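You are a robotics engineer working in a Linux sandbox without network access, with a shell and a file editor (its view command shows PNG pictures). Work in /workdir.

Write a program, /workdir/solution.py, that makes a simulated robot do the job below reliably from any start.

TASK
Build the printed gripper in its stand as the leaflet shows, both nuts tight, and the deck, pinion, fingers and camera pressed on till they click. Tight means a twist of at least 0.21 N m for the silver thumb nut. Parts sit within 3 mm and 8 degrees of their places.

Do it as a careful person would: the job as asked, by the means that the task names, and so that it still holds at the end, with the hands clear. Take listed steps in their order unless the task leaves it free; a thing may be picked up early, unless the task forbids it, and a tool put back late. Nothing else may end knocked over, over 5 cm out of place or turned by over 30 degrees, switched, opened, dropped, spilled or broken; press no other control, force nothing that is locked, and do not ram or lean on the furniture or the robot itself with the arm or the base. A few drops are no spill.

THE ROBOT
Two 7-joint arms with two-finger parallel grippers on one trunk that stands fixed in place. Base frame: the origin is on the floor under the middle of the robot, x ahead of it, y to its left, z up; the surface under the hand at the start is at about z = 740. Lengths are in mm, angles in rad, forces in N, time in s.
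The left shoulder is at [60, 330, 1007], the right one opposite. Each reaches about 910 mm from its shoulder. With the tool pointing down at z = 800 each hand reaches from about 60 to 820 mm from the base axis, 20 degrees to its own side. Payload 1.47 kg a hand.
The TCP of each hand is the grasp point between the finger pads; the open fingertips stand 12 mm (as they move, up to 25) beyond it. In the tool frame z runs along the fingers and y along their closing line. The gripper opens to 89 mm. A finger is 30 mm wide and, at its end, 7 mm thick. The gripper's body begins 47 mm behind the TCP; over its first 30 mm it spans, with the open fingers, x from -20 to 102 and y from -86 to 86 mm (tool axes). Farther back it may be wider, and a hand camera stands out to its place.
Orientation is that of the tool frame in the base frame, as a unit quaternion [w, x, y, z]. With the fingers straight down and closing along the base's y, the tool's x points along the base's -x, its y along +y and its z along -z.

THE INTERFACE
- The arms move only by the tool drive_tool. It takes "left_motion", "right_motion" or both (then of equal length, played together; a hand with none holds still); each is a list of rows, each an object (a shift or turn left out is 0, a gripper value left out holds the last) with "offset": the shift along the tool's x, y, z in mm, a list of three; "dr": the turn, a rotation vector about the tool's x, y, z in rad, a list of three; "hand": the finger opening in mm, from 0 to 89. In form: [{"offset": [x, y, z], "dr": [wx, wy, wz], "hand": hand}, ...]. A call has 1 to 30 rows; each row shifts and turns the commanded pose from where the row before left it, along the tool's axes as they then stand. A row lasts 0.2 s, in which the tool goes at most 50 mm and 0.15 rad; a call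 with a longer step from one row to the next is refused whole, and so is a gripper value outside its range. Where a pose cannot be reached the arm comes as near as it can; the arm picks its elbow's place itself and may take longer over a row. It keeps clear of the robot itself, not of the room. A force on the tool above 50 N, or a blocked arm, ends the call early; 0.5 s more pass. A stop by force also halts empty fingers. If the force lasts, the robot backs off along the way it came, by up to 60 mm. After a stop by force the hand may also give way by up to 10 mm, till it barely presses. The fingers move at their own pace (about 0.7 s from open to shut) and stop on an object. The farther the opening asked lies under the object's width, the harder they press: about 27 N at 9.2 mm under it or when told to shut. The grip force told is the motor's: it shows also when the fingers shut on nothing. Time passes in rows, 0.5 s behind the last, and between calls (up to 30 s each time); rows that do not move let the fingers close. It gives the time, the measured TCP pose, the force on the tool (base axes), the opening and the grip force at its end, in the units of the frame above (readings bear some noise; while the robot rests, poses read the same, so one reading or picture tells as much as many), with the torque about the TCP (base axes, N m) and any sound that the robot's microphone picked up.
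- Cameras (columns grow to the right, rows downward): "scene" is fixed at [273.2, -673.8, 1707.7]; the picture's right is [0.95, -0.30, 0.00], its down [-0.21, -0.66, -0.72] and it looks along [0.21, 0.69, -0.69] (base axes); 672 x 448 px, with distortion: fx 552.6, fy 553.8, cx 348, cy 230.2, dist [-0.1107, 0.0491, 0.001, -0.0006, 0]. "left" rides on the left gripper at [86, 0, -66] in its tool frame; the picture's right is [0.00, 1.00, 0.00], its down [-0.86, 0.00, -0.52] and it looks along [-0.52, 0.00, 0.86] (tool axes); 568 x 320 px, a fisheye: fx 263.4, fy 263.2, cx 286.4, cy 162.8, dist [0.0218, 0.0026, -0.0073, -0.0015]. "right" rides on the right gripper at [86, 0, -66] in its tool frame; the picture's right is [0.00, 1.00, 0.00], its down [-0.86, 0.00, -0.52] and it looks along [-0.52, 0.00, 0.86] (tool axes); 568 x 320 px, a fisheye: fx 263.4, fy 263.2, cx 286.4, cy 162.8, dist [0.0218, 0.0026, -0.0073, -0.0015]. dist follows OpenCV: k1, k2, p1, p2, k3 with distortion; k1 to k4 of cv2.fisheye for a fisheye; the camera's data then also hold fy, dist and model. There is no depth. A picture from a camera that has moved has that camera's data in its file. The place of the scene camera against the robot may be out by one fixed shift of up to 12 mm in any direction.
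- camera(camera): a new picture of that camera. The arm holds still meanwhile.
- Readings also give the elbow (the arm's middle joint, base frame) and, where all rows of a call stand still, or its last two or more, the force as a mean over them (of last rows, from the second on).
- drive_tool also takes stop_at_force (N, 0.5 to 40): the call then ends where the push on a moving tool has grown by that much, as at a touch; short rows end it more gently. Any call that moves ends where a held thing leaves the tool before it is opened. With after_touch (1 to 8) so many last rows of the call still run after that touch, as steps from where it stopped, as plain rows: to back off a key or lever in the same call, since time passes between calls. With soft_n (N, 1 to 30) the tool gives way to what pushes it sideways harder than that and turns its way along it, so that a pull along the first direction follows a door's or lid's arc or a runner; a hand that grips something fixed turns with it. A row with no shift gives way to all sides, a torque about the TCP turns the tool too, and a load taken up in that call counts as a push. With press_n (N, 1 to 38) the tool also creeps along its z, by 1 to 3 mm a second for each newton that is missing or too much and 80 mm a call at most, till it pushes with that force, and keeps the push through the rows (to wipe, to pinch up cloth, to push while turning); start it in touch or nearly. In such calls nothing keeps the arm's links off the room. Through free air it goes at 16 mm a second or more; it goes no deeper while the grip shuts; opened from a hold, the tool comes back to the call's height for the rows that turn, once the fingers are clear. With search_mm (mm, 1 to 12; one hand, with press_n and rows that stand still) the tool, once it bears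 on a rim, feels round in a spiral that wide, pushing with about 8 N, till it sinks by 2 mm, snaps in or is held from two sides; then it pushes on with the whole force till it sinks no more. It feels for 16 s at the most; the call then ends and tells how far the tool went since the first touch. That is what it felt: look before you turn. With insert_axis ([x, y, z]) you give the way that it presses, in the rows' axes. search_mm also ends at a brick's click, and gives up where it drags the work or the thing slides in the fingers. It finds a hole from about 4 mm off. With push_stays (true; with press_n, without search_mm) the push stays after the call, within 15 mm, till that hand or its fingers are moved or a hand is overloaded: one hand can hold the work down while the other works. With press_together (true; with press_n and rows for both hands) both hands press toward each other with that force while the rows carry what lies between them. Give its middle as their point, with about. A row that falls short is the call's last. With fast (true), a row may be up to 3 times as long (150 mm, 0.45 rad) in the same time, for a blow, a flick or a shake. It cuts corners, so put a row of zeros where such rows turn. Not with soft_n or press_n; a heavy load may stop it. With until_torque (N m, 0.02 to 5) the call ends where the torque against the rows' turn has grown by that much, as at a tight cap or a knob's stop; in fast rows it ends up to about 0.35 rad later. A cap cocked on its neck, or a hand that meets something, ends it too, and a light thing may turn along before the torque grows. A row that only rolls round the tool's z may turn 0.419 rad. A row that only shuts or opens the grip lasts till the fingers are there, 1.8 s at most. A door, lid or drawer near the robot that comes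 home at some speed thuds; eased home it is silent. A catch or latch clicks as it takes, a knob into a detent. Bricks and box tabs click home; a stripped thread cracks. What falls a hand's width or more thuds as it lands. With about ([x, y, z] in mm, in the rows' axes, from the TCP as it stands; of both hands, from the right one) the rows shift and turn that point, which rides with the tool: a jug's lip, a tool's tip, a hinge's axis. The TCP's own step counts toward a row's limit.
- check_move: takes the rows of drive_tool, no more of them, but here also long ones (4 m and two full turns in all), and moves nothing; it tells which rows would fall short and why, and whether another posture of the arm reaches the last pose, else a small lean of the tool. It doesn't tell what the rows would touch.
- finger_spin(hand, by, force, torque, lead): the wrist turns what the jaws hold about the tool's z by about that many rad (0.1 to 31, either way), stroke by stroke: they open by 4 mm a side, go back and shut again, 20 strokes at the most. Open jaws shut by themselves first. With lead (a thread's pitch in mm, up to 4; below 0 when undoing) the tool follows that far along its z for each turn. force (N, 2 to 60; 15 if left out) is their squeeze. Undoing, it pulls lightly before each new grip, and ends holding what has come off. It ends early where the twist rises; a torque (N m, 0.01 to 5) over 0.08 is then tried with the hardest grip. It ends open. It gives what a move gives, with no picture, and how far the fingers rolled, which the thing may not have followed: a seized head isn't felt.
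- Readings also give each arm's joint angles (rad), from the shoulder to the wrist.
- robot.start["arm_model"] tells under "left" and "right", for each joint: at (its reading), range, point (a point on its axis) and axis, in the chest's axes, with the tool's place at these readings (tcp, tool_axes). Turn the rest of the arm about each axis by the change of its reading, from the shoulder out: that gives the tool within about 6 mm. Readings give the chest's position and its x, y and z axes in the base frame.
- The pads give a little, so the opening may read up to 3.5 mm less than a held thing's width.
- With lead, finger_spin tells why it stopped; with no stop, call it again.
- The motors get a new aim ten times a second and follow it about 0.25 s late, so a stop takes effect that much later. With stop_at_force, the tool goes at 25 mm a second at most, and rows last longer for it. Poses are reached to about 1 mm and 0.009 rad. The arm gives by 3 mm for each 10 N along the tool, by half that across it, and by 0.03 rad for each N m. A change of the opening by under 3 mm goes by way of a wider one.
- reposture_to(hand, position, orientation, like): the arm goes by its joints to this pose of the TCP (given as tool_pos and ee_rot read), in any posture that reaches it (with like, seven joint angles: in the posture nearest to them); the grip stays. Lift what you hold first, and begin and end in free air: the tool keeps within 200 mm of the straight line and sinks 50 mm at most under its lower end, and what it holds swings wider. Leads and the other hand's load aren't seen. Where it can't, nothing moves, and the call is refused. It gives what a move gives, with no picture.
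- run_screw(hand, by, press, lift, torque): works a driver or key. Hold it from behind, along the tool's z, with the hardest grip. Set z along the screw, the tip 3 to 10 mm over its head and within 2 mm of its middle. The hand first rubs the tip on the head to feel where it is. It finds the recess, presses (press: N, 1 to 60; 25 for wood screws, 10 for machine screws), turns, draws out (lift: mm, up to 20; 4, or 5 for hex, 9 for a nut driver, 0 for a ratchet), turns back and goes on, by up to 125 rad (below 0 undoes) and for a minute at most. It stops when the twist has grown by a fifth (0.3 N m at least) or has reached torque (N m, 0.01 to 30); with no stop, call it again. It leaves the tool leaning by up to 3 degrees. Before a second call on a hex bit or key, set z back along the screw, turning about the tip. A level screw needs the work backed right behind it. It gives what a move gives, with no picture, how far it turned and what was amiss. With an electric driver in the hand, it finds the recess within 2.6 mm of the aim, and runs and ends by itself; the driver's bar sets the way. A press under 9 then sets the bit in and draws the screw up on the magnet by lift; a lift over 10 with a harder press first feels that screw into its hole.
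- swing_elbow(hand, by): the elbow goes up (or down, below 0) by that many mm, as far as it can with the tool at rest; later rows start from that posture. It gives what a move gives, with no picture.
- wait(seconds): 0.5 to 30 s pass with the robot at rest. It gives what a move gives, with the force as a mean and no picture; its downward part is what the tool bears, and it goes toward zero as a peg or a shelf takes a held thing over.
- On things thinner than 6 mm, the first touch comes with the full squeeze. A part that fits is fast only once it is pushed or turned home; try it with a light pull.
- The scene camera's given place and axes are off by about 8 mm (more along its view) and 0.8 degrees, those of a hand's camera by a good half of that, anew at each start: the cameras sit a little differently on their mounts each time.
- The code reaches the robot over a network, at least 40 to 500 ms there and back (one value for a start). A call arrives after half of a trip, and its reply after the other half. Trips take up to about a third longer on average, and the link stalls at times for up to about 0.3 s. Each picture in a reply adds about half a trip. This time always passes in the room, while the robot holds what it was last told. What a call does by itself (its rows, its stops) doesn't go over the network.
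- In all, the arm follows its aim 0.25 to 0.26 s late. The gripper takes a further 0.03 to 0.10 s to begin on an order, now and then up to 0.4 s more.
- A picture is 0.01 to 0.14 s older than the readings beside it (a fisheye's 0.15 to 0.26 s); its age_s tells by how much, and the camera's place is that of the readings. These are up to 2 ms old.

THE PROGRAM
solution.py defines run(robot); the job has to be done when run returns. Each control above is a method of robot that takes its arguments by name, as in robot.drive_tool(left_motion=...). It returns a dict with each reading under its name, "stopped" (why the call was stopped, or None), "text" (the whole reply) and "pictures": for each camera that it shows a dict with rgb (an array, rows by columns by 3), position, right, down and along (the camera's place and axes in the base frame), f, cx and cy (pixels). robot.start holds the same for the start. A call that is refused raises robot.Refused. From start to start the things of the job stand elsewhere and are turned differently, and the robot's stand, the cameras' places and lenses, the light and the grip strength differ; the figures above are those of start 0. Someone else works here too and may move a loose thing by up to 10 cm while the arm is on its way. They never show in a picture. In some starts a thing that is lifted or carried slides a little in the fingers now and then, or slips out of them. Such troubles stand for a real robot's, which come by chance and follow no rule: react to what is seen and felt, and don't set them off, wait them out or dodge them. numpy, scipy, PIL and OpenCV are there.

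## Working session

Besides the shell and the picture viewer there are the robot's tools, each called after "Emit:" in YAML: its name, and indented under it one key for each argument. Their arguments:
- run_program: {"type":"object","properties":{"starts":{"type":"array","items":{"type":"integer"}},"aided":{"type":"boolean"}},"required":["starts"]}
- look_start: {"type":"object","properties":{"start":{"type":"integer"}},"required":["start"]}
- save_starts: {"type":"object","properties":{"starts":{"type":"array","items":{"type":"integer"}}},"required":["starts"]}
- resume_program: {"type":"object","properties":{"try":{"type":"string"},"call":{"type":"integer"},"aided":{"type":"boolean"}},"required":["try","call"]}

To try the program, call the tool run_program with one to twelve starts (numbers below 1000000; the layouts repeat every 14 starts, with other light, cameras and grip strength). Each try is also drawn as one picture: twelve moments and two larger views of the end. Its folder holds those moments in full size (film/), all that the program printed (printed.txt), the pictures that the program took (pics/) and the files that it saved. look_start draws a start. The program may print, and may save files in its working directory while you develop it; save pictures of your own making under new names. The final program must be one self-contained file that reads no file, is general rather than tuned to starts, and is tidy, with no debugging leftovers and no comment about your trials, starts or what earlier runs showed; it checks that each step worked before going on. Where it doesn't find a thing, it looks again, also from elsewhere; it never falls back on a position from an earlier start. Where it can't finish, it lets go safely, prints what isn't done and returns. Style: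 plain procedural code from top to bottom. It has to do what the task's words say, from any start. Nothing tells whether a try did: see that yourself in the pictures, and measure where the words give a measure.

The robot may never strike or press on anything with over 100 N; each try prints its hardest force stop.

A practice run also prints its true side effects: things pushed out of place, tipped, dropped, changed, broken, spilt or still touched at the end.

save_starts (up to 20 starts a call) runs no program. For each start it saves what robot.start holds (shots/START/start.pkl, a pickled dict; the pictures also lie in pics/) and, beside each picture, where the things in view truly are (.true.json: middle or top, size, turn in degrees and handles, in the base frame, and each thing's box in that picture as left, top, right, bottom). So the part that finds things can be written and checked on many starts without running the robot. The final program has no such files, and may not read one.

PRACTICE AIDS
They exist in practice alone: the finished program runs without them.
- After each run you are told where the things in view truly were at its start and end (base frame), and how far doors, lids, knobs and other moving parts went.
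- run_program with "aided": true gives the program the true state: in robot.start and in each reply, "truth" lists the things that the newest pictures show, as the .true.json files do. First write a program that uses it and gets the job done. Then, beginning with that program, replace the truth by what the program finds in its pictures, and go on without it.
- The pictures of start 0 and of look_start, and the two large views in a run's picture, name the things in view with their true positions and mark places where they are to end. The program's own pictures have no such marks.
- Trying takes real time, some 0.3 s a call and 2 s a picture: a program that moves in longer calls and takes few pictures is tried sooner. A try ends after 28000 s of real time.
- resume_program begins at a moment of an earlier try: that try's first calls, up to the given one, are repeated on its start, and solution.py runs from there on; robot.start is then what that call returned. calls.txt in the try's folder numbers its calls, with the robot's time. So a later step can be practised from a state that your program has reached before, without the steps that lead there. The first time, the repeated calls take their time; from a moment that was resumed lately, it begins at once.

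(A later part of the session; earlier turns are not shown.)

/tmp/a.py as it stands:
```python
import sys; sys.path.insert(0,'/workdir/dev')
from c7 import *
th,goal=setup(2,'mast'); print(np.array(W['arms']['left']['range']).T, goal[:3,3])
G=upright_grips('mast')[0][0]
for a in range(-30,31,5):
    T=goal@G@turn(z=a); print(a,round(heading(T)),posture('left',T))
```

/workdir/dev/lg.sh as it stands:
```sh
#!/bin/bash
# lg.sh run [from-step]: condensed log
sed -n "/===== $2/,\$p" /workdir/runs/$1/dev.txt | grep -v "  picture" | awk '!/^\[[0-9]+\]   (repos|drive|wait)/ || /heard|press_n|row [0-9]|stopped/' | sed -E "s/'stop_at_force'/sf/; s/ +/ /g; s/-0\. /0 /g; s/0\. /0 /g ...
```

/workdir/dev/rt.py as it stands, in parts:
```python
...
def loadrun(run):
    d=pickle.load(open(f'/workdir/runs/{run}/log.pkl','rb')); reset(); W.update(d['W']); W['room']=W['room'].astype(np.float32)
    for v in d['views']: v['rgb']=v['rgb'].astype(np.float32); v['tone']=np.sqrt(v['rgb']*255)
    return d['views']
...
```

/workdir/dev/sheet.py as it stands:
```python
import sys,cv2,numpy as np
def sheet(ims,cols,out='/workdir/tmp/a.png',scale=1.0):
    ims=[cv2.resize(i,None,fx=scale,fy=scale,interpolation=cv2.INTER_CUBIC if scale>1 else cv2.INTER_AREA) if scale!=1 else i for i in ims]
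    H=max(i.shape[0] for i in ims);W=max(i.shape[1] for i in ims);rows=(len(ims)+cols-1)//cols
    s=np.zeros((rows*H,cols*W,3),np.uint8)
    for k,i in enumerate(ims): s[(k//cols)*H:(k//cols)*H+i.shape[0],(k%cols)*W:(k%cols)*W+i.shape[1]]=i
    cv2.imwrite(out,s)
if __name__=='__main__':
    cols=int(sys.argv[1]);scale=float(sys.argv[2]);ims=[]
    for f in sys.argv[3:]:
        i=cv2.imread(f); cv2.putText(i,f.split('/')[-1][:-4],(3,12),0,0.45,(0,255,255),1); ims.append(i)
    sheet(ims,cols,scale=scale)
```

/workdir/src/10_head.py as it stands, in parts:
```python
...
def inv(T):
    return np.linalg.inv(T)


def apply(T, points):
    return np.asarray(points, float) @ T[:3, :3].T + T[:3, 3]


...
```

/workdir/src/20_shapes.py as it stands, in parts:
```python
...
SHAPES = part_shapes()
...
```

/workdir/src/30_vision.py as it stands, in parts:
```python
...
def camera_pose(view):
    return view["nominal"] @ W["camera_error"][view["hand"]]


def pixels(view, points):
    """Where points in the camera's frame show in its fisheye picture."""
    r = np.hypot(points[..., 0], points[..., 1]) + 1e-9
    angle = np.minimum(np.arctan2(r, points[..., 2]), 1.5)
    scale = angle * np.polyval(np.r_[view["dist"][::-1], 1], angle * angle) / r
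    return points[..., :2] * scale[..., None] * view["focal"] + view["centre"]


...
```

```bash
cd /workdir; (dmesg 2>/dev/null | grep -i -E "oom|killed" | tail -12); free -m; for s in 1 6 5; do ls -l --time-style=+%T runs/020_start$s/state_* | awk '{print $6, $7}' | sed 's|runs/020_start./state_||; s|.pkl.gz||' | sort | tr '\n' ';'; echo; done; tail -3 runs/020_start13/dev.txt | cut -c1-200; ls -la runs/020_start13/.link; cat runs/020_start{2,4,5}/printed.txt
```

```text
               total        used        free      shared  buff/cache   available
Mem:            3987         328        3721          13         122        3658
Swap:              0           0           0
00:08:02 310_leftnut;00:09:55 330_rightfinger;00:13:29 368_leftfinger;00:17:50 414_righttip;00:22:10 480_lefttip;00:25:55 525_board;00:29:49 571_mast;00:31:35 593_camera;23:16:06 56_ready;23:41:37 127_case;23:43:40 146_motor;23:46:10 167_deck;23:47:58 186_pinion;23:49:35 205_backrack;23:51:34 224_frontrack;23:53:22 243_cover;23:59:03 267_rightnut;
00:05:00 277_leftnut;00:06:51 298_rightfinger;00:08:41 318_leftfinger;00:12:39 349_righttip;00:14:59 372_lefttip;00:18:27 412_board;00:21:35 453_mast;00:23:12 473_camera;23:15:42 56_ready;23:37:17 94_case;23:39:28 113_motor;23:42:08 133_deck;23:44:09 152_pinion;23:46:09 171_backrack;23:47:55 190_frontrack;23:51:58 224_cover;23:58:11 252_rightnut;
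00:05:02 341_rightnut;00:13:22 366_leftnut;00:15:03 386_rightfinger;00:16:49 406_leftfinger;00:18:26 426_righttip;23:15:47 56_ready;23:44:01 146_case;23:49:23 204_motor;23:51:31 224_deck;23:53:16 244_pinion;23:54:27 264_backrack;23:55:43 285_frontrack;23:57:47 317_cover;
[74]   drive l n=1  [599.6, 379.8, 783.5] F [-0.5, -0.4, -0.2] M [-0.01, -0.01, -0.02] w 55.8 24.4  
[76]   picture 20:case
[77]   drive l n=7  [598.8, 379.9, 852.6] F [0.0, 0.3, -0.5] M [-0.02, -0.02, 0.0] w 55.8 24.3  
total 656
drwxr-xr-x 2 agent agent 4096 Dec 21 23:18 .
drwxr-xr-x 4 agent agent 4096 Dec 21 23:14 ..
-rw-r--r-- 1 agent agent 5386 Jan  1  1970 answer0
-rw-r--r-- 1 agent agent 3785 Jan  1  1970 answer1
-rw-r--r-- 1 agent agent 3817 Jan  1  1970 answer10
-rw-r--r-- 1 agent agent 3819 Jan  1  1970 answer11
-rw-r--r-- 1 agent agent 3963 Jan  1  1970 answer12
-rw-r--r-- 1 agent agent 2366 Jan  1  1970 answer13
-rw-r--r-- 1 agent agent 3817 Jan  1  1970 answer14
-rw-r--r-- 1 agent agent 3961 Jan  1  1970 answer15
-rw-r--r-- 1 agent agent 2366 Jan  1  1970 answer16
-rw-r--r-- 1 agent agent 3807 Jan  1  1970 answer17
-rw-r--r-- 1 agent agent 3973 Jan  1  1970 answer18
-rw-r--r-- 1 agent agent 2366 Jan  1  1970 answer19
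-rw-r--r-- 1 agent agent 3929 Jan  1  1970 answer2
-rw-r--r-- 1 agent agent 3829 Jan  1  1970 answer20
-rw-r--r-- 1 agent agent 3963 Jan  1  1970 answer21
-rw-r--r-- 1 agent agent 2366 Jan  1  1970 answer22
-rw-r--r-- 1 agent agent 3819 Jan  1  1970 answer23
-rw-r--r-- 1 agent agent 3967 Jan  1  1970 answer24
-rw-r--r-- 1 agent agent 2366 Jan  1  1970 answer25
-rw-r--r-- 1 agent agent 3831 Jan  1  1970 answer26
-rw-r--r-- 1 agent agent 3963 Jan  1  1970 answer27
-rw-r--r-- 1 agent agent 2366 Jan  1  1970 answer28
-rw-r--r-- 1 agent agent 3821 Jan  1  1970 answer29
-rw-r--r-- 1 agent agent 2368 Jan  1  1970 answer3
-rw-r--r-- 1 agent agent 3965 Jan  1  1970 answer30
-rw-r--r-- 1 agent agent 2366 Jan  1  1970 answer31
-rw-r--r-- 1 agent agent 3807 Jan  1  1970 answer32
-rw-r--r-- 1 agent agent 3959 Jan  1  1970 answer33
-rw-r--r-- 1 agent agent 2366 Jan  1  1970 answer34
-rw-r--r-- 1 agent agent 3821 Jan  1  1970 answer35
-rw-r--r-- 1 agent agent 3961 Jan  1  1970 answer36
-rw-r--r-- 1 agent agent 2366 Jan  1  1970 answer37
-rw-r--r-- 1 agent agent 3807 Jan  1  1970 answer38
-rw-r--r-- 1 agent agent 3965 Jan  1  1970 answer39
-rw-r--r-- 1 agent agent 3817 Jan  1  1970 answer4
-rw-r--r-- 1 agent agent 2366 Jan  1  1970 answer40
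-rw-r--r-- 1 agent agent 3821 Jan  1  1970 answer41
-rw-r--r-- 1 agent agent 3981 Jan  1  1970 answer42
-rw-r--r-- 1 agent agent 2366 Jan  1  1970 answer43
-rw-r--r-- 1 agent agent 3815 Jan  1  1970 answer44
-rw-r--r-- 1 agent agent 3959 Jan  1  1970 answer45
-rw-r--r-- 1 agent agent 2366 Jan  1  1970 answer46
-rw-r--r-- 1 agent agent 3827 Jan  1  1970 answer47
-rw-r--r-- 1 agent agent 3967 Jan  1  1970 answer48
-rw-r--r-- 1 agent agent 2366 Jan  1  1970 answer49
-rw-r--r-- 1 agent agent 3949 Jan  1  1970 answer5
-rw-r--r-- 1 agent agent 4097 Jan  1  1970 answer50
-rw-r--r-- 1 agent agent 3829 Jan  1  1970 answer51
-rw-r--r-- 1 agent agent 3973 Jan  1  1970 answer52
-rw-r--r-- 1 agent agent 2366 Jan  1  1970 answer53
-rw-r--r-- 1 agent agent 3947 Jan  1  1970 answer54
-rw-r--r-- 1 agent agent 3947 Jan  1  1970 answer55
-rw-r--r-- 1 agent agent 4103 Jan  1  1970 answer56
-rw-r--r-- 1 agent agent 3971 Jan  1  1970 answer57
-rw-r--r-- 1 agent agent 2366 Jan  1  1970 answer58
-rw-r--r-- 1 agent agent 3955 Jan  1  1970 answer59
-rw-r--r-- 1 agent agent 2368 Jan  1  1970 answer6
-rw-r--r-- 1 agent agent 3826 Jan  1  1970 answer60
-rw-r--r-- 1 agent agent 3974 Jan  1  1970 answer61
-rw-r--r-- 1 agent agent 2365 Jan  1  1970 answer62
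-rw-r--r-- 1 agent agent 3944 Jan  1  1970 answer63
-rw-r--r-- 1 agent agent 4430 Jan  1  1970 answer64
-rw-r--r-- 1 agent agent 4094 Jan  1  1970 answer65
-rw-r--r-- 1 agent agent 3956 Jan  1  1970 answer66
-rw-r--r-- 1 agent agent 4106 Jan  1  1970 answer67
-rw-r--r-- 1 agent agent 3806 Jan  1  1970 answer68
-rw-r--r-- 1 agent agent 3816 Jan  1  1970 answer69
-rw-r--r-- 1 agent agent 3791 Jan  1  1970 answer7
-rw-r--r-- 1 agent agent 3980 Jan  1  1970 answer70
-rw-r--r-- 1 agent agent 2365 Jan  1  1970 answer71
-rw-r--r-- 1 agent agent 3946 Jan  1  1970 answer72
-rw-r--r-- 1 agent agent 3934 Jan  1  1970 answer73
-rw-r--r-- 1 agent agent 4108 Jan  1  1970 answer74
-rw-r--r-- 1 agent agent 3970 Jan  1  1970 answer75
-rw-r--r-- 1 agent agent 2365 Jan  1  1970 answer76
-rw-r--r-- 1 agent agent 3942 Jan  1  1970 answer77
-rw-r--r-- 1 agent agent 3951 Jan  1  1970 answer8
-rw-r--r-- 1 agent agent 2368 Jan  1  1970 answer9
-rw-r--r-- 1 agent agent  371 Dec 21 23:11 call1
-rw-r--r-- 1 agent agent  375 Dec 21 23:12 call10
-rw-r--r-- 1 agent agent  366 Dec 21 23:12 call11
-rw-r--r-- 1 agent agent   57 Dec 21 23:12 call12
-rw-r--r-- 1 agent agent   61 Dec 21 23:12 call13
-rw-r--r-- 1 agent agent  378 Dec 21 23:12 call14
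-rw-r--r-- 1 agent agent   57 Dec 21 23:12 call15
-rw-r--r-- 1 agent agent   61 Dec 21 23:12 call16
-rw-r--r-- 1 agent agent  376 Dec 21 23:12 call17
-rw-r--r-- 1 agent agent   57 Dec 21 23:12 call18
-rw-r--r-- 1 agent agent   61 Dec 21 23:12 call19
-rw-r--r-- 1 agent agent   57 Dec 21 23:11 call2
-rw-r--r-- 1 agent agent  380 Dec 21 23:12 call20
-rw-r--r-- 1 agent agent   57 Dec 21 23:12 call21
-rw-r--r-- 1 agent agent   61 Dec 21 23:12 call22
-rw-r--r-- 1 agent agent  379 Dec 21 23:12 call23
-rw-r--r-- 1 agent agent   57 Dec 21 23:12 call24
-rw-r--r-- 1 agent agent   61 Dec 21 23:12 call25
-rw-r--r-- 1 agent agent  383 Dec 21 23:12 call26
-rw-r--r-- 1 agent agent   57 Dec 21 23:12 call27
-rw-r--r-- 1 agent agent   61 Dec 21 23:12 call28
-rw-r--r-- 1 agent agent  374 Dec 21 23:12 call29
-rw-r--r-- 1 agent agent   62 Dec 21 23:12 call3
-rw-r--r-- 1 agent agent   57 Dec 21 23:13 call30
-rw-r--r-- 1 agent agent   61 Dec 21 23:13 call31
-rw-r--r-- 1 agent agent  383 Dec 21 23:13 call32
-rw-r--r-- 1 agent agent   57 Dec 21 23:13 call33
-rw-r--r-- 1 agent agent   61 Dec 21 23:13 call34
-rw-r--r-- 1 agent agent  370 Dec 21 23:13 call35
-rw-r--r-- 1 agent agent   57 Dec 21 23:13 call36
-rw-r--r-- 1 agent agent   61 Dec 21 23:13 call37
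-rw-r--r-- 1 agent agent  379 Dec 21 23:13 call38
-rw-r--r-- 1 agent agent   57 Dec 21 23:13 call39
-rw-r--r-- 1 agent agent  380 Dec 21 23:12 call4
-rw-r--r-- 1 agent agent   61 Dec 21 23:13 call40
-rw-r--r-- 1 agent agent  378 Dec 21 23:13 call41
-rw-r--r-- 1 agent agent   57 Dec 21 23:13 call42
-rw-r--r-- 1 agent agent   61 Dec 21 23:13 call43
-rw-r--r-- 1 agent agent  380 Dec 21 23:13 call44
-rw-r--r-- 1 agent agent   57 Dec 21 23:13 call45
-rw-r--r-- 1 agent agent   61 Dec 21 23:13 call46
-rw-r--r-- 1 agent agent  375 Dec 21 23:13 call47
-rw-r--r-- 1 agent agent   57 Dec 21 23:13 call48
-rw-r--r-- 1 agent agent   61 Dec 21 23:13 call49
-rw-r--r-- 1 agent agent   57 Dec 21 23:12 call5
-rw-r--r-- 1 agent agent   80 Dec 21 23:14 call50
-rw-r--r-- 1 agent agent  371 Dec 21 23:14 call51
-rw-r--r-- 1 agent agent   57 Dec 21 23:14 call52
-rw-r--r-- 1 agent agent   61 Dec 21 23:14 call53
-rw-r--r-- 1 agent agent  218 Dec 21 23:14 call54
-rw-r--r-- 1 agent agent 2719 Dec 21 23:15 call55
-rw-r--r-- 1 agent agent   80 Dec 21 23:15 call56
-rw-r--r-- 1 agent agent   57 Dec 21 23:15 call57
-rw-r--r-- 1 agent agent   61 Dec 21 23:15 call58
-rw-r--r-- 1 agent agent 1147 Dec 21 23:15 call59
-rw-r--r-- 1 agent agent   62 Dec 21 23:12 call6
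-rw-r--r-- 1 agent agent  373 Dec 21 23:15 call60
-rw-r--r-- 1 agent agent   57 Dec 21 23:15 call61
-rw-r--r-- 1 agent agent   61 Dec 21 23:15 call62
-rw-r--r-- 1 agent agent 2753 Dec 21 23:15 call63
-rw-r--r-- 1 agent agent 2016 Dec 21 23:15 call64
-rw-r--r-- 1 agent agent   80 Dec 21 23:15 call65
-rw-r--r-- 1 agent agent 1158 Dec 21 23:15 call66
-rw-r--r-- 1 agent agent   80 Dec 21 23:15 call67
-rw-r--r-- 1 agent agent  342 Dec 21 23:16 call68
-rw-r--r-- 1 agent agent  383 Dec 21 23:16 call69
-rw-r--r-- 1 agent agent  381 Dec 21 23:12 call7
-rw-r--r-- 1 agent agent   57 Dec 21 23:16 call70
-rw-r--r-- 1 agent agent   61 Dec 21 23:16 call71
-rw-r--r-- 1 agent agent  201 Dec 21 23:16 call72
-rw-r--r-- 1 agent agent 1752 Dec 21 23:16 call73
-rw-r--r-- 1 agent agent   80 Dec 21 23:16 call74
-rw-r--r-- 1 agent agent   57 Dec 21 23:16 call75
-rw-r--r-- 1 agent agent   61 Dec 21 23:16 call76
-rw-r--r-- 1 agent agent 1171 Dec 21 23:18 call77
-rw-r--r-- 1 agent agent   57 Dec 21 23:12 call8
-rw-r--r-- 1 agent agent   62 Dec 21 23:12 call9
-rw-r--r-- 1 agent agent    5 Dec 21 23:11 pid
-rw-r--r-- 1 agent agent    0 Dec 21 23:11 up
board: reposture_to was refused: it found no way there; nothing moved
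board: there is no place to set the board down
board: there is no place to set the board down
board: there is no place to set the board down
board: there is no place to set the board down
Traceback (most recent call last):
  File "solution.py", line 1616, in run
    build_step(*step); told(step[0].split()[-1]); dump(); checkpoint(step[0].replace(' ', ''))
    ~~~~~~~~~~^^^^^^^
  File "solution.py", line 1518, in build_step
    raise Trouble(f"the {name} could not be put in")
<run_path>.Trouble: the board could not be put in

left tip: the fingers did not shut on the tip
board: reposture_to was refused: it found no way there; nothing moved
board: reposture_to was refused: it found no way there; nothing moved
board: there is no place to set the board down
board: there is no place to set the board down
board: there is no place to set the board down
Traceback (most recent call last):
  File "solution.py", line 1616, in run
    build_step(*step); told(step[0].split()[-1]); dump(); checkpoint(step[0].replace(' ', ''))
    ~~~~~~~~~~^^^^^^^
  File "solution.py", line 1518, in build_step
    raise Trouble(f"the {name} could not be put in")
<run_path>.Trouble: the board could not be put in

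motor: the motor is not where it was
left tip: the tip slipped out of the fingers
left tip: the tip did not go in
left tip: the tip did not go in
left tip: the tip did not go in
left tip: the tip did not go in
Traceback (most recent call last):
  File "solution.py", line 1616, in run
    build_step(*step); told(step[0].split()[-1]); dump(); checkpoint(step[0].replace(' ', ''))
    ~~~~~~~~~~^^^^^^^
  File "solution.py", line 1518, in build_step
    raise Trouble(f"the {name} could not be put in")
<run_path>.Trouble: the left tip could not be put in
```

```bash
cd /workdir; dev/lg.sh 020_start2 board 260; echo; sed -n '/===== board/,$p' runs/020_start2/dev.txt | grep -B8 LOST | cut -c1-220 | head -30; echo; dev/lg.sh 020_start4 "left tip" 260 | head -50
```

```text
[374] ===== board
[379] inspect board 0.42 [453. 216.] lean 90 moved 1.0
[387] LOST reposture_to reposture_to was refused: it found no way there; nothing moved None [331.3, 290.7, 999.3] [452.9, 214.2, 901.0] 1300.0
[387] PRINT board: reposture_to was refused: it found no way there; nothing moved
[387] TRUTH [('board', [444.0, 200.0, 882.0], 90)]
[390] PRINT board: there is no place to set the board down
[390] TRUTH [('board', [444.0, 199.0, 882.0], 90)]
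[393] PRINT board: there is no place to set the board down
[393] TRUTH [('board', [444.0, 199.0, 882.0], 90)]
[396] PRINT board: there is no place to set the board down
[396] TRUTH [('board', [444.0, 199.0, 882.0], 90)]
[399] PRINT board: there is no place to set the board down
[399] TRUTH [('board', [444.0, 199.0, 882.0], 90)]
[399] PRINT Traceback (most recent call last):
 File "solution.py", line 1616, in run
 build_step(*step); told(step[0].split()[-1]); dump(); checkpoint(step[0].replace(' ', ''))
 ~~~~~~~~~~^^^^^^^
 File "solution.py", line 1518, in build_step
 raise Trouble(f"the {name} could not be put in")
<run_path>.Trouble: the board could not be put in

[399] TRUTH [('board', [444.0, 199.0, 882.0], 90)]

[379] inspect board 0.42 [453. 216.] lean 90 moved 1.0
[380]   drive r n=1  [453.3, 214.5, 834.0] F [0.1, -0.4, -0.6] M [0.01, 0.01, 0.0] w 48.0 0.1  
[381]   drive r n=17 {'stop_at_force': 8} [453.1, 214.7, 765.5] F [0.1, -0.3, 0.4] M [-0.02, -0.01, 0.0] w 48.0 0.1  
[382]   drive r n=1  [453.1, 214.6, 765.4] F [0.6, 1.0, 0.4] M [0.02, -0.01, 0.0] w 36.9 25.8  
[384]   picture 75:board
[385]   drive r n=7  [452.4, 214.3, 835.3] F [0.4, 0.0, 0.7] M [0.0, 0.01, 0.02] w 36.9 25.9  
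[386]   drive l n=1  [331.3, 290.7, 999.3] F [0.2, -0.1, -0.2] M [-0.01, -0.03, -0.01] w 50.3 0.0  
[387]   repos r n=0  [452.9, 214.2, 901.0] F [0.5, -0.5, 0.7] M [0.01, -0.02, -0.02] w 36.9 26.1  
[387] LOST reposture_to reposture_to was refused: it found no way there; nothing moved None [331.3, 290.7, 999.3] [452.9, 214.2, 901.0] 1300.0

[384] ===== left tip
[384] plan_fetch tip 1s ('right', 'tilt', 0, 'w', 16.8, 'to', array([490., 20.]))
[389] inspect tip 0.82 [ 660 -175.] lean 0 moved 0.7
[394] PRINT left tip: the fingers did not shut on the tip
[394] TRUTH [('tip', [603.0, 121.0, 868.0], 2), ('tip', [727.0, -183.0, 752.0], 0)]
[428] found 8s [('board', [776.0, -31.0], 90, 0.68), ('tip', [727.0, -184.0], 0, 0.65), ('camera', [369.0, 119.0], 0, 0.62), ('mast', [661.0, -66.0], 0, 0.5), ('block', [658.0, -36.0], 0, 0.69)] missing []
[428] plan_fetch tip 1s ('right', 'tilt', 0, 'w', 16.8, 'to', array([490., 20.]))
[433] inspect tip 0.78 [ 727. -183.] lean 0 moved 1.0
[444] drive r n=12 {sf: 3} [489.9, 20.3, 768.7] F [-0.5, -0.4, 0.1] M [0.01, 0.01, 0.02] w 17.2 25.2 row 8 (right hand): TOUCH 
[451] inspect tip 0.82 [489. 21.] lean 0 moved 1.5
[461] line_up [ 1.1 0.7 0 ]
[463] drive l n=30 {sf: 5} [607.5, 159.7, 887.9] F [0.8, -0.4, 1.4] M [-0.01, -0.01, -0.01] w 22.9 26.3 row 29: TOUCH 
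[463] off [0.8 0.1 0.7]
[467] seen_at [0.4 0.4 0.1] 0.77
[467] truth tip [ 19.7 -1.3 127.6] yaw -179.0 tilt 2 [855.0, 881.0]
[467] truth tip [-17.3 2.8 127.6] yaw -2.0 tilt 2 [855.0, 881.0]
[467] CHECKPOINT lefttip
[467] ===== board
[467] plan_fetch board 1s ('right', 'tilt', 15, 'w', 40, 'to', array([490., 40.]))
[472] inspect board 0.77 [776. -31.] lean 90 moved 0.2
[485] drive r n=12 {sf: 3} [484.7, 19.5, 770.0] F [0.0, 0.5, 0.3] M [0.02, 0.0, 0.02] w 40.1 24.1 row 8 (right hand): TOUCH 
[491] inspect board 0.76 [491. 39.] lean 90 moved 1.3
[499] LOST reposture_to reposture_to was refused: it found no way there; nothing moved None [330.8, 289.1, 999.2] [492.0, 37.9, 900.5] 1637.2
[499] PRINT board: reposture_to was refused: it found no way there; nothing moved
[499] TRUTH [('board', [492.0, 19.0, 881.0], 89)]
[507] drive r n=12 {sf: 3} [490.5, 38.6, 766.2] F [-0.4, 0.4, 0.3] M [0.04, 0.01, 0.02] w 36.0 24.8 row 11 (right hand): TOUCH 
[539] found 8s [('board', [490.0, 40.0], 90, 0.64), ('camera', [370.0, 120.0], 0, 0.6), ('mast', [661.0, -66.0], 0, 0.52), ('block', [658.0, -37.0], 0, 0.69)] missing []
[544] inspect board 0.81 [490 40.] lean 90 moved 0.5
[552] LOST reposture_to reposture_to was refused: it found no way there; nothing moved None [331.1, 289.0, 999.1] [492.9, 37.6, 900.6] 1775.9
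[552] PRINT board: reposture_to was refused: it found no way there; nothing moved
[552] TRUTH [('board', [493.0, 19.0, 882.0], 89)]
[555] PRINT board: there is no place to set the board down
[555] TRUTH [('board', [493.0, 19.0, 881.0], 89)]
[558] PRINT board: there is no place to set the board down
[558] TRUTH [('board', [493.0, 19.0, 881.0], 89)]
[561] PRINT board: there is no place to set the board down
[561] TRUTH [('board', [493.0, 19.0, 881.0], 89)]
[561] PRINT Traceback (most recent call last):
 File "solution.py", line 1616, in run
 build_step(*step); told(step[0].split()[-1]); dump(); checkpoint(step[0].replace(' ', ''))
 ~~~~~~~~~~^^^^^^^
 File "solution.py", line 1518, in build_step
 raise Trouble(f"the {name} could not be put in")
<run_path>.Trouble: the board could not be put in

[561] TRUTH [('board', [493.0, 19.0, 881.0], 89)]
```

```bash
cd /workdir; cat dev/build.sh; ls dev; cat dev/c8.py | head -60; for s in 1 6 2 4; do echo "== $s"; sed -n '/===== board/,$p' runs/020_start$s/dev.txt | grep -E "repos|inspect|SLID" | cut -c1-110 | head -14; done; sed -n '380,388p' runs/020_start2/calls.txt
```

```text
#!/bin/bash
# build.sh            -> final program
# build.sh a.py b.py  -> src + hooks + extra dev files
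cd /workdir
if [ $# -eq 0 ]; then cat src/[0-9]*.py > solution.py; else (cat src/[0-9]*.py dev/hooks.py; for f in "$@"; do cat dev/$f; done) > solution.py; fi
python3 -m py_compile solution.py && wc -l solution.py
arm.py
build.sh
c1.py
c2.py
c3.py
c4.py
c5.py
c6.py
c7.py
c8.py
dims.py
e1.py
e2.py
e3.py
f1.py
f2.py
f3.py
f4.py
f5.py
f6.py
fit1.pkl
fit2.pkl
fit3.pkl
fitdev.py
g1.py
g2.py
g3.py
g4.py
g5.py
g6.py
geo.py
go.sh
h1.py
h2.py
hooks.py
lg.sh
models0.py
ortho.py
rt.py
sheet.py
v.py
vw.py
x1.py
x2.py
x3.py
xlib.py
"""offline: make_room + plan of every step on the 12 surveyed layouts"""
from rt import *
import rt,time,sys
def fake_take(thing,plan): return True
def fake_down(thing,landing,T): out.append('<'+thing['kind']+'>'); thing['pose']=landing
rt.take=fake_take; rt.set_down=fake_down
for s in map(int,sys.argv[1:]):
    V,A=loadcal(s); W.update(pickle.load(open(f'/workdir/tmp/W{s}.pkl','rb'))); W['read']=pickle.load(open(f'/workdir/shots/{s}/start.pkl','rb')); map_room(V); B={'stand':W['things'][0]}
    for k,T in known():
        if k=='cover': add_thing('rest',raised(T,-REST_HEIGHT),True)
    out=[]; t0=time.time()
    for name,sup,off,depth in STEPS:
        kind=kind_of(name); goal=B[sup]['pose']@off
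        if name in('case','deck'): t=time.time(); make_room(); out.append(f'room{time.time()-t:.0f}s')
        for _ in range(4):
            th,p=next((p for p in plans_for(kind,goal) if p[1]),(loose_parts(kind)[0],None))
            if p is None or 'landing' not in p: out.append(kind+(':NONE' if p is None else '')); break
            out.append(f"[{th['kind']} {p['hand'][0]} t{lean(th['pose']@p['grip']@DOWN):.0f}]"); th['pose']=p['landing']
        th.update(pose=goal,fixed=True); B[name]=th
    print(s,*out,f'{time.time()-t0:.0f}s',flush=True)
== 1
[482]   repos l n=0  [330.3, 290.9, 998.9] F [0.7, -1.3, -0.4] M [0.02, 0.0, 0.03] w 29.4 0.2  
[483]   repos r n=0  [474.3, -41.3, 833.2] F [-0.9, -0.4, 0.2] M [-0.01, 0.03, -0.01] w 48.1 0.1  
[485] inspect board 0.68 [474. -43.] lean 90 moved 0.9
[493]   repos r n=0  [474.2, -42.0, 900.1] F [0.0, 0.1, 0.7] M [0.02, -0.03, 0.02] w 36.0 25.7  
[494]   repos r n=0  [450.1, -19.1, 911.7] F [-0.2, -0.8, 0.2] M [0.01, -0.03, 0.0] w 36.0 26.0  
[497]   repos l n=0  [450.8, -9.7, 1047.5] F [0.2, 0.7, 0.2] M [0.0, 0.02, -0.03] w 50.3 0.0  
[508]   repos r n=0  [260.2, -369.4, 930.5] F [0.2, 0.3, 0.5] M [0.02, -0.04, -0.02] w 51.5 0.0  
[509]   repos l n=0  [651.6, 141.7, 938.7] F [-0.2, -0.3, 0.2] M [-0.04, -0.03, -0.04] w 36.2 24.4  
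[510]   repos l n=0  [652.4, 141.1, 902.5] F [-0.5, 0.0, 0.2] M [-0.03, 0.0, 0.01] w 36.2 24.5  
[516]   repos l n=0  [654.4, 140.6, 850.5] F [-1.2, 0.0, 1.6] M [0.01, 0.04, 0.03] w 36.2 24.2  
[521]   repos l n=0  [653.1, 141.3, 841.2] F [-0.5, -1.0, 2.2] M [0.05, 0.06, 0.03] w 36.2 24.1  
[527]   repos l n=0  [653.1, 142.2, 899.2] F [-0.1, -0.5, -0.7] M [-0.02, 0.01, 0.01] w 42.5 0.0  
[528]   repos l n=0  [330.5, 291.0, 999.0] F [0.6, -0.8, 0.0] M [-0.01, -0.01, -0.02] w 42.5 0.1  
[529]   repos r n=0  [695.2, -91.4, 846.3] F [-0.4, 0.0, -0.4] M [0.02, 0.0, -0.01] w 21.6 0.0  
== 6
[374]   repos l n=0  [328.0, 289.9, 998.9] F [0.6, 0.6, 0.1] M [0.0, 0.05, -0.02] w 29.2 0.1  
[375]   repos r n=0  [437.7, -53.4, 833.2] F [0.4, 0.6, 0.2] M [0.03, 0.01, -0.03] w 47.6 0.1  
[377] inspect board 0.62 [440. -51.] lean 90 moved 1.0
[385]   repos r n=0  [437.9, -52.1, 941.2] F [0.4, -0.4, 0.9] M [0.0, 0.01, 0.04] w 36.0 25.4  
[386]   repos r n=0  [449.5, -18.3, 912.1] F [1.0, -0.7, -0.8] M [-0.04, 0.03, 0.0] w 36.0 25.4  
[389]   repos l n=0  [449.0, -10.7, 1048.0] F [-0.4, -0.4, -0.3] M [0.03, 0.03, 0.01] w 50.6 0.1  
[400]   repos r n=0  [259.8, -370.1, 930.3] F [0.7, 0.1, 0.4] M [0.02, -0.02, 0.02] w 51.3 0.0  
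[401]   repos l n=0  [654.0, 139.7, 939.6] F [0.3, -0.6, -0.2] M [0.0, 0.02, 0.01] w 36.3 24.3  
[402]   repos l n=0  [653.2, 139.1, 884.6] F [-0.7, 0.0, 0.0] M [-0.01, -0.03, 0.04] w 36.3 24.1  
[408]   repos l n=0  [654.8, 139.4, 841.4] F [-1.1, -0.5, 1.2] M [0.01, 0.06, 0.03] w 36.3 24.0  
[414]   repos l n=0  [655.9, 139.5, 899.6] F [-0.9, -0.8, 0.3] M [-0.04, -0.01, -0.02] w 42.7 0.1  
[415]   repos l n=0  [328.2, 289.5, 998.8] F [0.3, 0.3, 0.3] M [0.0, 0.01, 0.01] w 42.7 0.0  
[416]   repos r n=0  [681.8, -163.0, 846.3] F [-1.0, -0.6, 0.8] M [0.04, 0.01, 0.01] w 21.6 0.0  
[418] inspect mast 0.74 [ 681. -163.] lean 0 moved 1.2
== 2
[376]   repos l n=0  [330.8, 290.7, 999.1] F [-0.5, 0.3, -0.8] M [0.01, 0.01, -0.01] w 29.1 0.0  
[377]   repos r n=0  [452.6, 215.6, 833.6] F [0.2, -0.3, -0.5] M [-0.02, -0.01, -0.05] w 48.0 0.0  
[379] inspect board 0.42 [453. 216.] lean 90 moved 1.0
[387]   repos r n=0  [452.9, 214.2, 901.0] F [0.5, -0.5, 0.7] M [0.01, -0.02, -0.02] w 36.9 26.1  
[387] LOST reposture_to reposture_to was refused: it found no way there; nothing moved None [331.3, 290.7, 999
[387] PRINT board: reposture_to was refused: it found no way there; nothing moved
[388]   repos l n=0  [331.3, 290.7, 999.3] F [-0.3, 0.6, -0.1] M [0.0, 0.0, 0.01] w 50.3 0.0  
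[390]   repos r n=0  [452.5, 214.2, 900.5] F [0.4, -0.5, 0.4] M [0.01, 0.01, 0.02] w 36.9 25.9  
[391]   repos l n=0  [331.3, 290.7, 999.3] F [-0.1, -0.4, -1.3] M [-0.02, -0.01, -0.01] w 58.6 0.0  
[393]   repos r n=0  [452.5, 214.2, 900.5] F [-0.4, 0.1, -0.2] M [0.0, -0.01, 0.0] w 36.9 26.1  
[394]   repos l n=0  [331.3, 290.7, 999.3] F [0.2, -0.6, -0.3] M [-0.02, -0.01, 0.01] w 66.4 0.0  
[396]   repos r n=0  [452.4, 214.2, 900.5] F [-0.7, 0.8, -0.3] M [0.03, 0.0, -0.02] w 36.9 25.9  
[397]   repos l n=0  [331.3, 290.7, 999.3] F [0.4, 0.8, 0.0] M [-0.02, 0.0, -0.01] w 74.4 0.1  
[399]   repos r n=0  [452.4, 214.2, 900.5] F [-0.6, -0.2, 0.2] M [-0.02, 0.0, 0.0] w 36.6 25.2  
== 4
[469]   repos l n=0  [330.0, 289.1, 999.3] F [0.5, -0.4, 0.4] M [-0.02, -0.06, 0.01] w 29.3 0.1  
[470]   repos r n=0  [771.9, -51.0, 835.9] F [-1.0, 1.5, -0.7] M [0.01, -0.02, 0.01] w 50.4 0.0  
[472] inspect board 0.77 [776. -31.] lean 90 moved 0.2
[479]   repos r n=0  [770.6, -51.8, 869.4] F [-0.3, -0.2, 0.8] M [-0.01, 0.01, -0.01] w 40.1 24.2  
[480]   repos r n=0  [483.6, 19.7, 870.6] F [-0.9, -0.7, 0.2] M [0.0, 0.01, -0.03] w 40.1 24.3  
[481]   repos r n=0  [484.4, 20.4, 839.9] F [-0.1, 1.6, 0.8] M [0.01, -0.02, 0.03] w 40.1 23.8  
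[489]   repos r n=0  [490.6, 38.2, 834.0] F [0.3, 0.5, 1.0] M [0.02, 0.01, -0.03] w 47.8 0.0  
[491] inspect board 0.76 [491.  39.] lean 90 moved 1.3
[499]   repos r n=0  [492.0, 37.9, 900.5] F [0.8, -0.7, -0.8] M [0.01, 0.02, 0.01] w 36.0 24.1  
[499] LOST reposture_to reposture_to was refused: it found no way there; nothing moved None [330.8, 289.1, 999
[499] PRINT board: reposture_to was refused: it found no way there; nothing moved
[500]   repos l n=0  [330.8, 289.1, 999.1] F [-0.1, 0.6, -0.5] M [0.02, 0.01, 0.0] w 50.4 0.0  
[502]   repos r n=0  [492.3, 38.6, 900.0] F [0.6, 0.6, -0.3] M [0.0, -0.01, 0.0] w 36.0 23.9  
[503]   repos r n=0  [490.8, 38.9, 835.4] F [0.0, -0.2, -0.4] M [-0.02, -0.01, 0.0] w 36.0 24.7  
380 1281.5 s drive_tool
381 1286.6 s drive_tool
382 1288.6 s drive_tool
383 1290.7 s wait
384 1291.8 s camera
385 1295.3 s drive_tool
386 1297.6 s drive_tool
387 1300.0 s reposture_to
388 1302.9 s reposture_to
```

```bash
cd /workdir; dev/lg.sh 020_start5 "left tip" 200 | head -70
```

```text
[426] ===== left tip
[426] plan_fetch tip 1s ('right', 'tilt', 0, 'w', 22.7, 'to', array([490., 20.]))
[431] inspect tip 0.79 [ 693. -132.] lean 0 moved 1.1
[441] LOST drive_tool the tip slipped out of the fingers None [329.9, 291.1, 999.1] [489.7, 20.8, 786.8] 1425.0
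[441] PRINT left tip: the tip slipped out of the fingers
[441] TRUTH [('tip', [604.0, 120.0, 868.0], 2), ('tip', [490.0, 20.0, 823.0], 1)]
[476] found 10s [('board', [547.0, -129.0], 90, 0.71), ('camera', [694.0, 176.0], 0, 0.68), ('mast', [797.0, -132.0], 0, 0.64), ('tip', [514.0, -20.0], 0, 0.58), ('block', [792.0, -100.0], 0, 0.66)] m
[480] inspect tip 0.78 [512. -18.] lean 0 moved 2.7
[490] line_up [0.9 1.1 0.1]
[492] drive l n=30 {sf: 5} [607.7, 157.4, 909.9] F [-0.4, -0.1, 0.3] M [0.01, -0.03, 0.02] w 23.1 25.6 row 10: TOUCH 
[492] off [ 0.5 -0.8 21.5]
[493] drive l n=7 {'press_n': 10, 'soft_n': 2} [609.9, 157.5, 909.4] F [-0.9, 0.1, 10.6] M [-0.01, 0.05, -0.04] w 23.1 24.9 
[494] off [ 2.6 -0.7 21.4]
[497] drive l n=30 {sf: 5} [608.0, 158.5, 910.1] F [0.0, 0.5, 0.0] M [0.0, -0.02, 0.01] w 23.1 25.9 row 10: TOUCH 
[497] off [ 0.8 0.4 21.7]
[498] drive l n=7 {'press_n': 10, 'soft_n': 2} [609.4, 157.8, 909.6] F [-0.7, 1.4, 9.3] M [0.07, 0.05, 0.03] w 23.1 26.0 
[499] off [ 2.1 -0.5 21.6]
[502] drive l n=30 {sf: 5} [607.4, 157.8, 910.1] F [0.2, -0.2, 1.1] M [0.0, 0.05, -0.04] w 23.1 25.9 row 9: TOUCH 
[502] off [ 0.3 -0.2 21.7]
[503] drive l n=7 {'press_n': 10, 'soft_n': 2} [608.9, 157.6, 909.4] F [-0.5, 0.7, 10.6] M [0.02, 0.07, -0.02] w 23.1 25.5 
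[504] off [ 1.7 -0.7 21.5]
[507] drive l n=30 {sf: 5} [606.3, 158.5, 910.2] F [-0.1, -0.2, 1.4] M [-0.02, 0.0, 0.02] w 23.1 25.6 row 10: TOUCH 
[507] off [-0.7 0.4 21.8]
[508] drive l n=7 {'press_n': 10, 'soft_n': 2} [608.0, 158.3, 909.5] F [0.2, 2.0, 10.1] M [0.02, 0.02, 0.02] w 23.1 25.8 
[509] off [ 0.5 -0.1 21.5]
[513] line_up [1.4 1.2 0.2]
[515] drive l n=30 {sf: 5} [607.5, 158.3, 910.0] F [0.5, 0.2, 0.8] M [0.07, -0.02, 0.01] w 23.1 25.6 row 11: TOUCH 
[515] off [ 0.3 0.4 21.6]
[516] drive l n=7 {'press_n': 10, 'soft_n': 2} [609.3, 157.7, 909.5] F [-0.6, 1.6, 11.6] M [0.03, 0.07, -0.04] w 23.1 25.4 
[517] off [ 1.9 -0.5 21.5]
[520] drive l n=30 {sf: 5} [607.4, 157.8, 909.8] F [-0.4, 0.2, 1.1] M [0.04, 0.05, 0.03] w 23.1 25.6 row 11: TOUCH 
[520] off [ 0.1 -0.1 21.4]
[521] drive l n=7 {'press_n': 10, 'soft_n': 2} [609.1, 157.5, 909.6] F [0.4, 1.4, 8.9] M [0.03, 0.09, -0.02] w 23.1 26.0 
[522] off [ 2. -0.6 21.5]
[525] drive l n=30 {sf: 5} [606.5, 157.2, 909.9] F [-0.1, -0.1, 2.0] M [-0.01, 0.01, -0.05] w 23.1 25.3 row 11: TOUCH 
[525] off [-0.7 -0.6 21.5]
[526] drive l n=7 {'press_n': 10, 'soft_n': 2} [608.0, 156.9, 909.2] F [-0.9, 0.6, 9.1] M [0.03, 0.04, -0.02] w 23.1 25.3 
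[527] off [ 0.6 -0.9 21.2]
[530] drive l n=30 {sf: 5} [606.9, 158.6, 909.9] F [-0.6, 0.1, 0.8] M [0.01, 0.0, 0.01] w 23.1 24.9 row 11: TOUCH 
[530] off [-0.4 0.8 21.5]
[531] drive l n=7 {'press_n': 10, 'soft_n': 2} [608.3, 158.9, 909.3] F [-0.8, 0.0, 9.2] M [-0.02, 0.09, 0.05] w 23.1 25.6 
[532] off [ 1. 0.9 21.3]
[536] line_up [1.5 1.3 0.2]
[538] drive l n=30 {sf: 5} [608.1, 157.3, 910.0] F [-0.4, -0.2, -0.2] M [0.03, 0.02, -0.01] w 23.1 25.5 row 11: TOUCH 
[538] off [ 0.6 -0.4 21.6]
[539] drive l n=7 {'press_n': 10, 'soft_n': 2} [609.6, 156.8, 909.6] F [0.0, 0.9, 10.8] M [0.05, 0.03, -0.03] w 23.1 25.6 
[540] off [ 2. -1. 21.6]
[543] drive l n=30 {sf: 5} [607.0, 157.8, 909.8] F [0.7, 0.0, 0.9] M [0.0, 0.0, 0.01] w 23.1 25.7 row 11: TOUCH 
[543] off [-0.5 0.1 21.4]
[544] drive l n=7 {'press_n': 10, 'soft_n': 2} [609.1, 157.4, 909.5] F [-0.5, 1.2, 10.7] M [0.05, 0.06, 0.02] w 23.1 25.8 
[545] off [ 1.4 -0.4 21.5]
[548] drive l n=30 {sf: 5} [608.3, 159.3, 910.1] F [-0.5, -1.1, 1.1] M [0.01, 0.02, -0.03] w 23.1 26.3 row 10: TOUCH 
[548] off [ 0.8 1.6 21.7]
[549] drive l n=7 {'press_n': 10, 'soft_n': 2} [609.5, 159.0, 909.5] F [-0.5, 1.7, 9.7] M [0.0, 0.09, -0.01] w 23.1 25.8 
[550] off [ 1.8 0.8 21.5]
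[553] drive l n=30 {sf: 5} [608.0, 157.4, 909.8] F [-0.3, -0.6, 1.7] M [0.03, 0.01, 0.01] w 23.1 25.2 row 10: TOUCH 
[553] off [ 0.3 -0.4 21.4]
[554] drive l n=7 {'press_n': 10, 'soft_n': 2} [608.6, 157.4, 909.6] F [-0.8, 0.4, 9.4] M [0.04, 0.05, -0.01] w 23.1 25.5 
[555] off [ 0.7 -0.5 21.6]
[556] PRINT left tip: the tip did not go in
[556] TRUTH [('tip', [604.0, 120.0, 868.0], 2), ('tip', [609.0, 159.0, 893.0], 179)]
[562] SLID tip [0 -0.8 -2.2 -0.1 0 0 ]
[564] drive l n=12 {sf: 3} [489.2, 19.9, 771.6] F [-0.3, 0.1, -0.1] M [-0.01, 0.01, 0.01] w 23.1 25.9 row 8: TOUCH 
[599] found 8s [('board', [547.0, -129.0], 90, 0.75), ('camera', [694.0, 177.0], 0, 0.68), ('tip', [490.0, 20.0], 0, 0.59), ('mast', [796.0, -133.0], 0, 0.56), ('block', [792.0, -100.0], 0, 0.68)] mis
[603] inspect tip 0.71 [489. 19.] lean 0 moved 1.4
[613] line_up [1.6 1.4 0.1]
[615] drive l n=30 {sf: 5} [607.7, 157.9, 908.3] F [-0.5, -0.6, 1.4] M [-0.05, 0.05, -0.01] w 23.1 26.6 row 11: TOUCH 
[615] off [ 0.5 0.1 21.6]
[616] drive l n=7 {'press_n': 10, 'soft_n': 2} [609.8, 157.6, 907.7] F [-0.6, 0.6, 9.7] M [0.04, 0.07, 0.01] w 23.1 26.3 
[617] off [ 2. -0.2 21.4]
```

```bash
cd /workdir; for s in 1 2 4 5 6; do echo "== $s"; grep -E "=====|inspect|SLID|seen_at|plan_fetch|TOUCH|PRINT|tighten|snap|thud" runs/020_start$s/dev.txt | sed '/the tip did not go in/,$d' | awk '/=====/{printf "\n%s %s:", $3, $4; next} /inspect/{printf " i%s", $4; next} /SLID/{sub(/^[^ ]* SLID /,""); gsub(/ +/," "); printf " SLID(%s)", $0; next} /seen_at/{printf " s%s", $NF; next} /plan_fetch/{printf " F(%s %s)", $3,$4; next} /snap/{printf " snap"; next} /thud/{printf " THUD"; next} /TOUCH/{printf " t"; next} /PRINT/{printf " PRINT"; next} /tighten/{printf " %s", $NF}' | tr '\n' '|'; echo; done
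```

```text
== 1
|case : F(rack 1s) i0.44 t F(cover 2s) i0.68 t F(tip 1s) i0.8 t i0.61 t s0.66|motor : i0.63 t s0.69|deck : i0.8 t snap s0.84|pinion : i0.61 SLID(pinion [ 0. 0. 1.1 -0. -0. 0. ]) snap s0.78|back rack: i0.8 t s0.65|front rack: i0.7 t s0.65|cover : i0.72 t s0.89|right nut: i0.54 t True s0.36|left nut: F(nut 2s) i0.64 t i0.56 t True s0.59|right finger: i0.81 snap s0.77|left finger: F(finger 1s) i0.73 t i0.72 snap s0.61|right tip: i0.73 t t t t t s0.71|left tip: i0.78 PRINT i0.74 t s0.64|board : i0.68 t t s0.69|mast : F(mast 1s) i0.8 t i0.62 t t s0.71|camera : i0.62 snap s0.66 PRINT
== 2
|case : i0.67 SLID(case [-0. 0.1 3.8 0.2 0. 0.2]) t s0.67|motor : F(motor 1s) i0.41 t i0.61 t s0.76|deck : i0.81 snap s0.82|pinion : i0.78 snap s0.74|back rack: i0.77 t s0.74|front rack: i0.86 t s0.56|cover : i0.78 t s0.9|right nut: i0.57 t True s0.55|left nut: i0.67 t True s0.73|right finger: i0.77 snap s0.81|left finger: F(finger 2s) i0.5 SLID(finger [-4.9 -0.1 3.9 0.4 0.6 0.3]) i0.77 SLID(finger [-0.5 0. 2.3 0. -2.3 0.2]) t snap s0.67|right tip: i0.83 t t s0.56|left tip: i0.8 t s0.81|board : i0.42 PRINT PRINT PRINT PRINT PRINT PRINT
== 4
|case : F(rack 1s) i0.83 t F(cover 2s) i0.81 t F(camera 1s) i0.64 t i0.68 t s0.67|motor : i0.52 t s0.64|deck : i0.73 snap s0.83|pinion : i0.71 snap s0.77|back rack: i0.87 t s0.82|front rack: i0.69 t s0.73|cover : i0.78 t s0.88|right nut: i0.59 t t t True s0.72|left nut: i0.66 t True s0.61|right finger: i0.75 snap s0.68|left finger: i0.84 snap s0.81|right tip: F(tip 1s) i0.77 t i0.82 t t s0.83|left tip: F(tip 1s) i0.82 PRINT F(tip 1s) i0.78 t i0.82 t s0.77|board : F(board 1s) i0.77 t i0.76 PRINT t i0.81 PRINT PRINT PRINT PRINT PRINT
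== 5
|case : F(cover 3s) i0.76 t F(nut 4s) i0.6 t F(tip 1s) i0.84 t F(board 1s) i0.71 t i0.66 t s0.68|motor : PRINT i0.56 t s0.77|deck : i0.8 snap s0.84|pinion : i0.72 snap s0.72|back rack: i0.75 t s0.72|front rack: i0.72 t s0.74|cover : i0.77 t t s0.87|right nut: i0.6 t True s0.7|left nut: i0.68 t True s0.76|right finger: i0.82 snap s0.83|left finger: i0.74 snap s0.64|right tip: i0.88 t s0.84|left tip: F(tip 1s) i0.79 PRINT i0.78 t t t t t t t t t t t t
== 6
|case : F(cover 2s) i0.82 t i0.62 t s0.67|motor : i0.66 t s0.59|deck : i0.83 snap s0.84|pinion : i0.7 snap s0.63|back rack: i0.62 t s0.62|front rack: i0.82 t s0.58|cover : i0.73 t t t t s0.87|right nut: i0.65 t t True s0.43|left nut: i0.68 t True s0.64|right finger: i0.8 snap s0.55|left finger: i0.77 snap s0.81|right tip: i0.83 t t s0.66|left tip: i0.84 t s0.86|board : i0.62 t s0.69|mast : F(mast 1s) i0.74 t i0.72 t s0.81|camera : i0.67 snap s0.74 PRINT
```

```bash
cd /workdir; cat dev/vw.py dev/rt.py; grep -n "picture" runs/020_start5/dev.txt | awk -F'[][]' '$2>425 && $2<492' | cut -c1-60 | tr '\n' ' '
```

```text
"""vw.py run size idx[:kinds] ... : overlay of the things known after each view"""
from rt import *
import sys
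V=loadrun(sys.argv[1]); size=int(sys.argv[2]); ims=[]
for a in sys.argv[3:]:
    i,*k=a.split(':'); i=int(i)%len(V); v=V[i]; th=V[i+1]['things'] if i+1<len(V) else W['things']
    if k and k[0].startswith('-'): th=v['things']; k=[k[0][1:]]
    P=[(t['kind'],v['tool']@t['in_hand'] if t['hand']==v['hand'] and v['things'][n].get('hand') else t['pose']) for n,t in enumerate(th) if k and t['kind'] in k[0].split(',')]
    P=[p for p in P if np.linalg.norm(p[1][:3,3]-v['tool'][:3,3])<170]
    ims.append(draw(v,P,size if P else None,others=[]))
sheet(ims,min(len(ims),max(1,1400//ims[0].shape[1])),'/workdir/tmp/o.png')
"""dev: load the run-time code with stubs, and logged pictures as views"""
import glob,pickle,json,os
os.environ['OMP_NUM_THREADS']='1'
for _f in sorted(glob.glob('/workdir/src/[0-9]*.py')): exec(compile(open(_f).read(),_f,'exec'))
from sheet import sheet
np.set_printoptions(precision=2,suppress=True,linewidth=170)
def reset(): W.clear(); W.update(bias={h:np.zeros(3) for h in HANDS},aim={},camera_error={h:np.eye(4) for h in HANDS},table=740.,wood={})
def setread(h,p,R,w):
    q=Rotation.from_matrix(R).as_quat(); W.setdefault('read',{}).update({h+'_tool_pos':p,h+'_ee_rot':[q[3],*q[:3]],h+'_grip_width':w})
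if 'tool_pose' not in globals():
    def tool_pose(h):
        q=W['read'][h+'_ee_rot']; T=shift(*W['read'][h+'_tool_pos']); T[:3,:3]=Rotation.from_quat([*q[1:],q[0]]).as_matrix(); return T
    def opening_of(h): return W['read'][h+'_grip_width']
def logview(d):
    h=d['hand']; setread(h,*d['poses'][h],d['w'][h]); v=as_view(h,d); v['tag']=d['tag']; return v
def startviews(s):
    st=pickle.load(open(f'/workdir/shots/{s}/start.pkl','rb')); W['read']=st
    return [dict(as_view(h,st['pictures'][h]),tag='start_'+h) for h in HANDS]
def loadlog(run): return [logview(d) for d in pickle.load(open(f'/workdir/runs/{run}/log.pkl','rb')) if d['hand']!='scene']
FLAT=shift(0,20,6.5)@turn(x=90)
def truepose(t):
    k=t['name'].split()[-1]; s=SHAPES[k]; R=turn(z=t['yaw'])@(turn(x=90) if t['tilt']==90 else np.eye(4))
    T=shift(*t['centre'])@R@shift(*-s['middle']); 
    if k not in('cover','mast'): T[2,3]+=740-apply(T,s['corners'])[:,2].min()
    return k,T
def truths(s):
    T={}
    for c in ['left','right','scene']:
        for t in json.load(open(f'/workdir/shots/{s%14}/pics/000_{c}.true.json'))['things']: T[(t['name'],tuple(t['centre']))]=t
    return [truepose(t) for t in T.values()]
def draw(view,things,out=None,gamma=.7,others=(),pad=16):
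    o=view['rgb'][:,:,::-1]; U=[pixels(view,apply(inv(camera_pose(view))@T,visible_edges(k,T,view,others)[0])) for k,T in things]
    A=np.vstack(U) if U else np.zeros((0,2))
    if out and len(A): c=(A.min(0)+A.max(0))/2;k=out/(np.ptp(A,axis=0).max()+pad);size=(out,out)
    else: c=np.array([284,160]);k=1.5;size=(852,480)
    M=np.array([[-k,0,size[0]/2+k*c[0]],[0,-k,size[1]/2+k*c[1]]])
    o=(255*(np.clip(cv2.warpAffine(o,M,size,flags=cv2.INTER_CUBIC),0,255)/255)**gamma).astype(np.uint8)
    for u in A@M[:,:2].T+M[:,2]: cv2.circle(o,tuple(np.round(u*8).astype(int)),6,(0,255,0),-1,cv2.LINE_AA,3)
    cv2.putText(o,view.get('tag',''),(3,14),0,0.45,(0,255,255),1); return o
def loadrun(run):
    d=pickle.load(open(f'/workdir/runs/{run}/log.pkl','rb')); reset(); W.update(d['W']); W['room']=W['room'].astype(np.float32)
    for v in d['views']: v['rgb']=v['rgb'].astype(np.float32); v['tone']=np.sqrt(v['rgb']*255)
    return d['views']
def six(T): return np.r_[T[:3,3],rotvec(T)]
def loadcal(s):
    A=loadrun(f'005_start{s}'); S,W['camera_error']=pickle.load(open(f'/workdir/tmp/cal{s}.pkl','rb')); W['table']=S[2,3]; W['wood']={}; W['stand']=S
    for v in A:
        for k in [k for k in v if k in('grid','tints') or isinstance(k,tuple)]: del v[k]
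    return [v for v in A if 'survey' in v['tag']],A
447:[426]   picture 87:right tip 457:[431]   picture 88:left tip 462:[436]   picture 89:left tip 465:[440]   picture 90:left tip 477:[451]   picture 91:left tip 479:[454]   picture 92:left tip 481:[457]   picture 93:left tip 484:[461]   picture 94:left tip 486:[464]   picture 95:left tip 488:[467]   picture 96:left tip 490:[470]   picture 97:left tip 492:[473]   picture 98:left tip 494:[476]   picture 99:left tip 498:[480]   picture 100:left tip 503:[485]   picture 101:left tip 507:[490]   picture 102:left tip 
```

```bash
cd /workdir/dev; cat > v2.py <<'E'
"""v2.py run size idx:kind ... : crops around a thing without overlay"""
from rt import *
import sys
V=loadrun(sys.argv[1]); size=int(sys.argv[2]); ims=[]
for a in sys.argv[3:]:
    i,k=a.split(':'); i=int(i); v=V[i]; th=v['things']
    P=[v['tool']@t['in_hand'] if t['hand']==v['hand'] else t['pose'] for t in th if t['kind']==k]
    P=min(P,key=lambda p:np.linalg.norm(p[:3,3]-v['tool'][:3,3]))
    A=pixels(v,apply(inv(camera_pose(v))@P,SHAPES[k]['corners'])); c=(A.min(0)+A.max(0))/2; z=size/(np.ptp(A,axis=0).max()+24)
    M=np.array([[-z,0,size/2+z*c[0]],[0,-z,size/2+z*c[1]]]); o=(255*(np.clip(cv2.warpAffine(v['rgb'][:,:,::-1],M,(size,size),flags=cv2.INTER_CUBIC),0,255)/255)**.6).astype(np.uint8)
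    cv2.putText(o,v['tag'],(3,14),0,0.45,(0,255,255),1); ims.append(o)
sheet(ims,min(len(ims),max(1,1400//size)),'/workdir/tmp/o.png')
E
python3 v2.py 020_start5 260 88:tip 89:tip 100:tip 101:tip 102:tip
```

```text
(no output)
```

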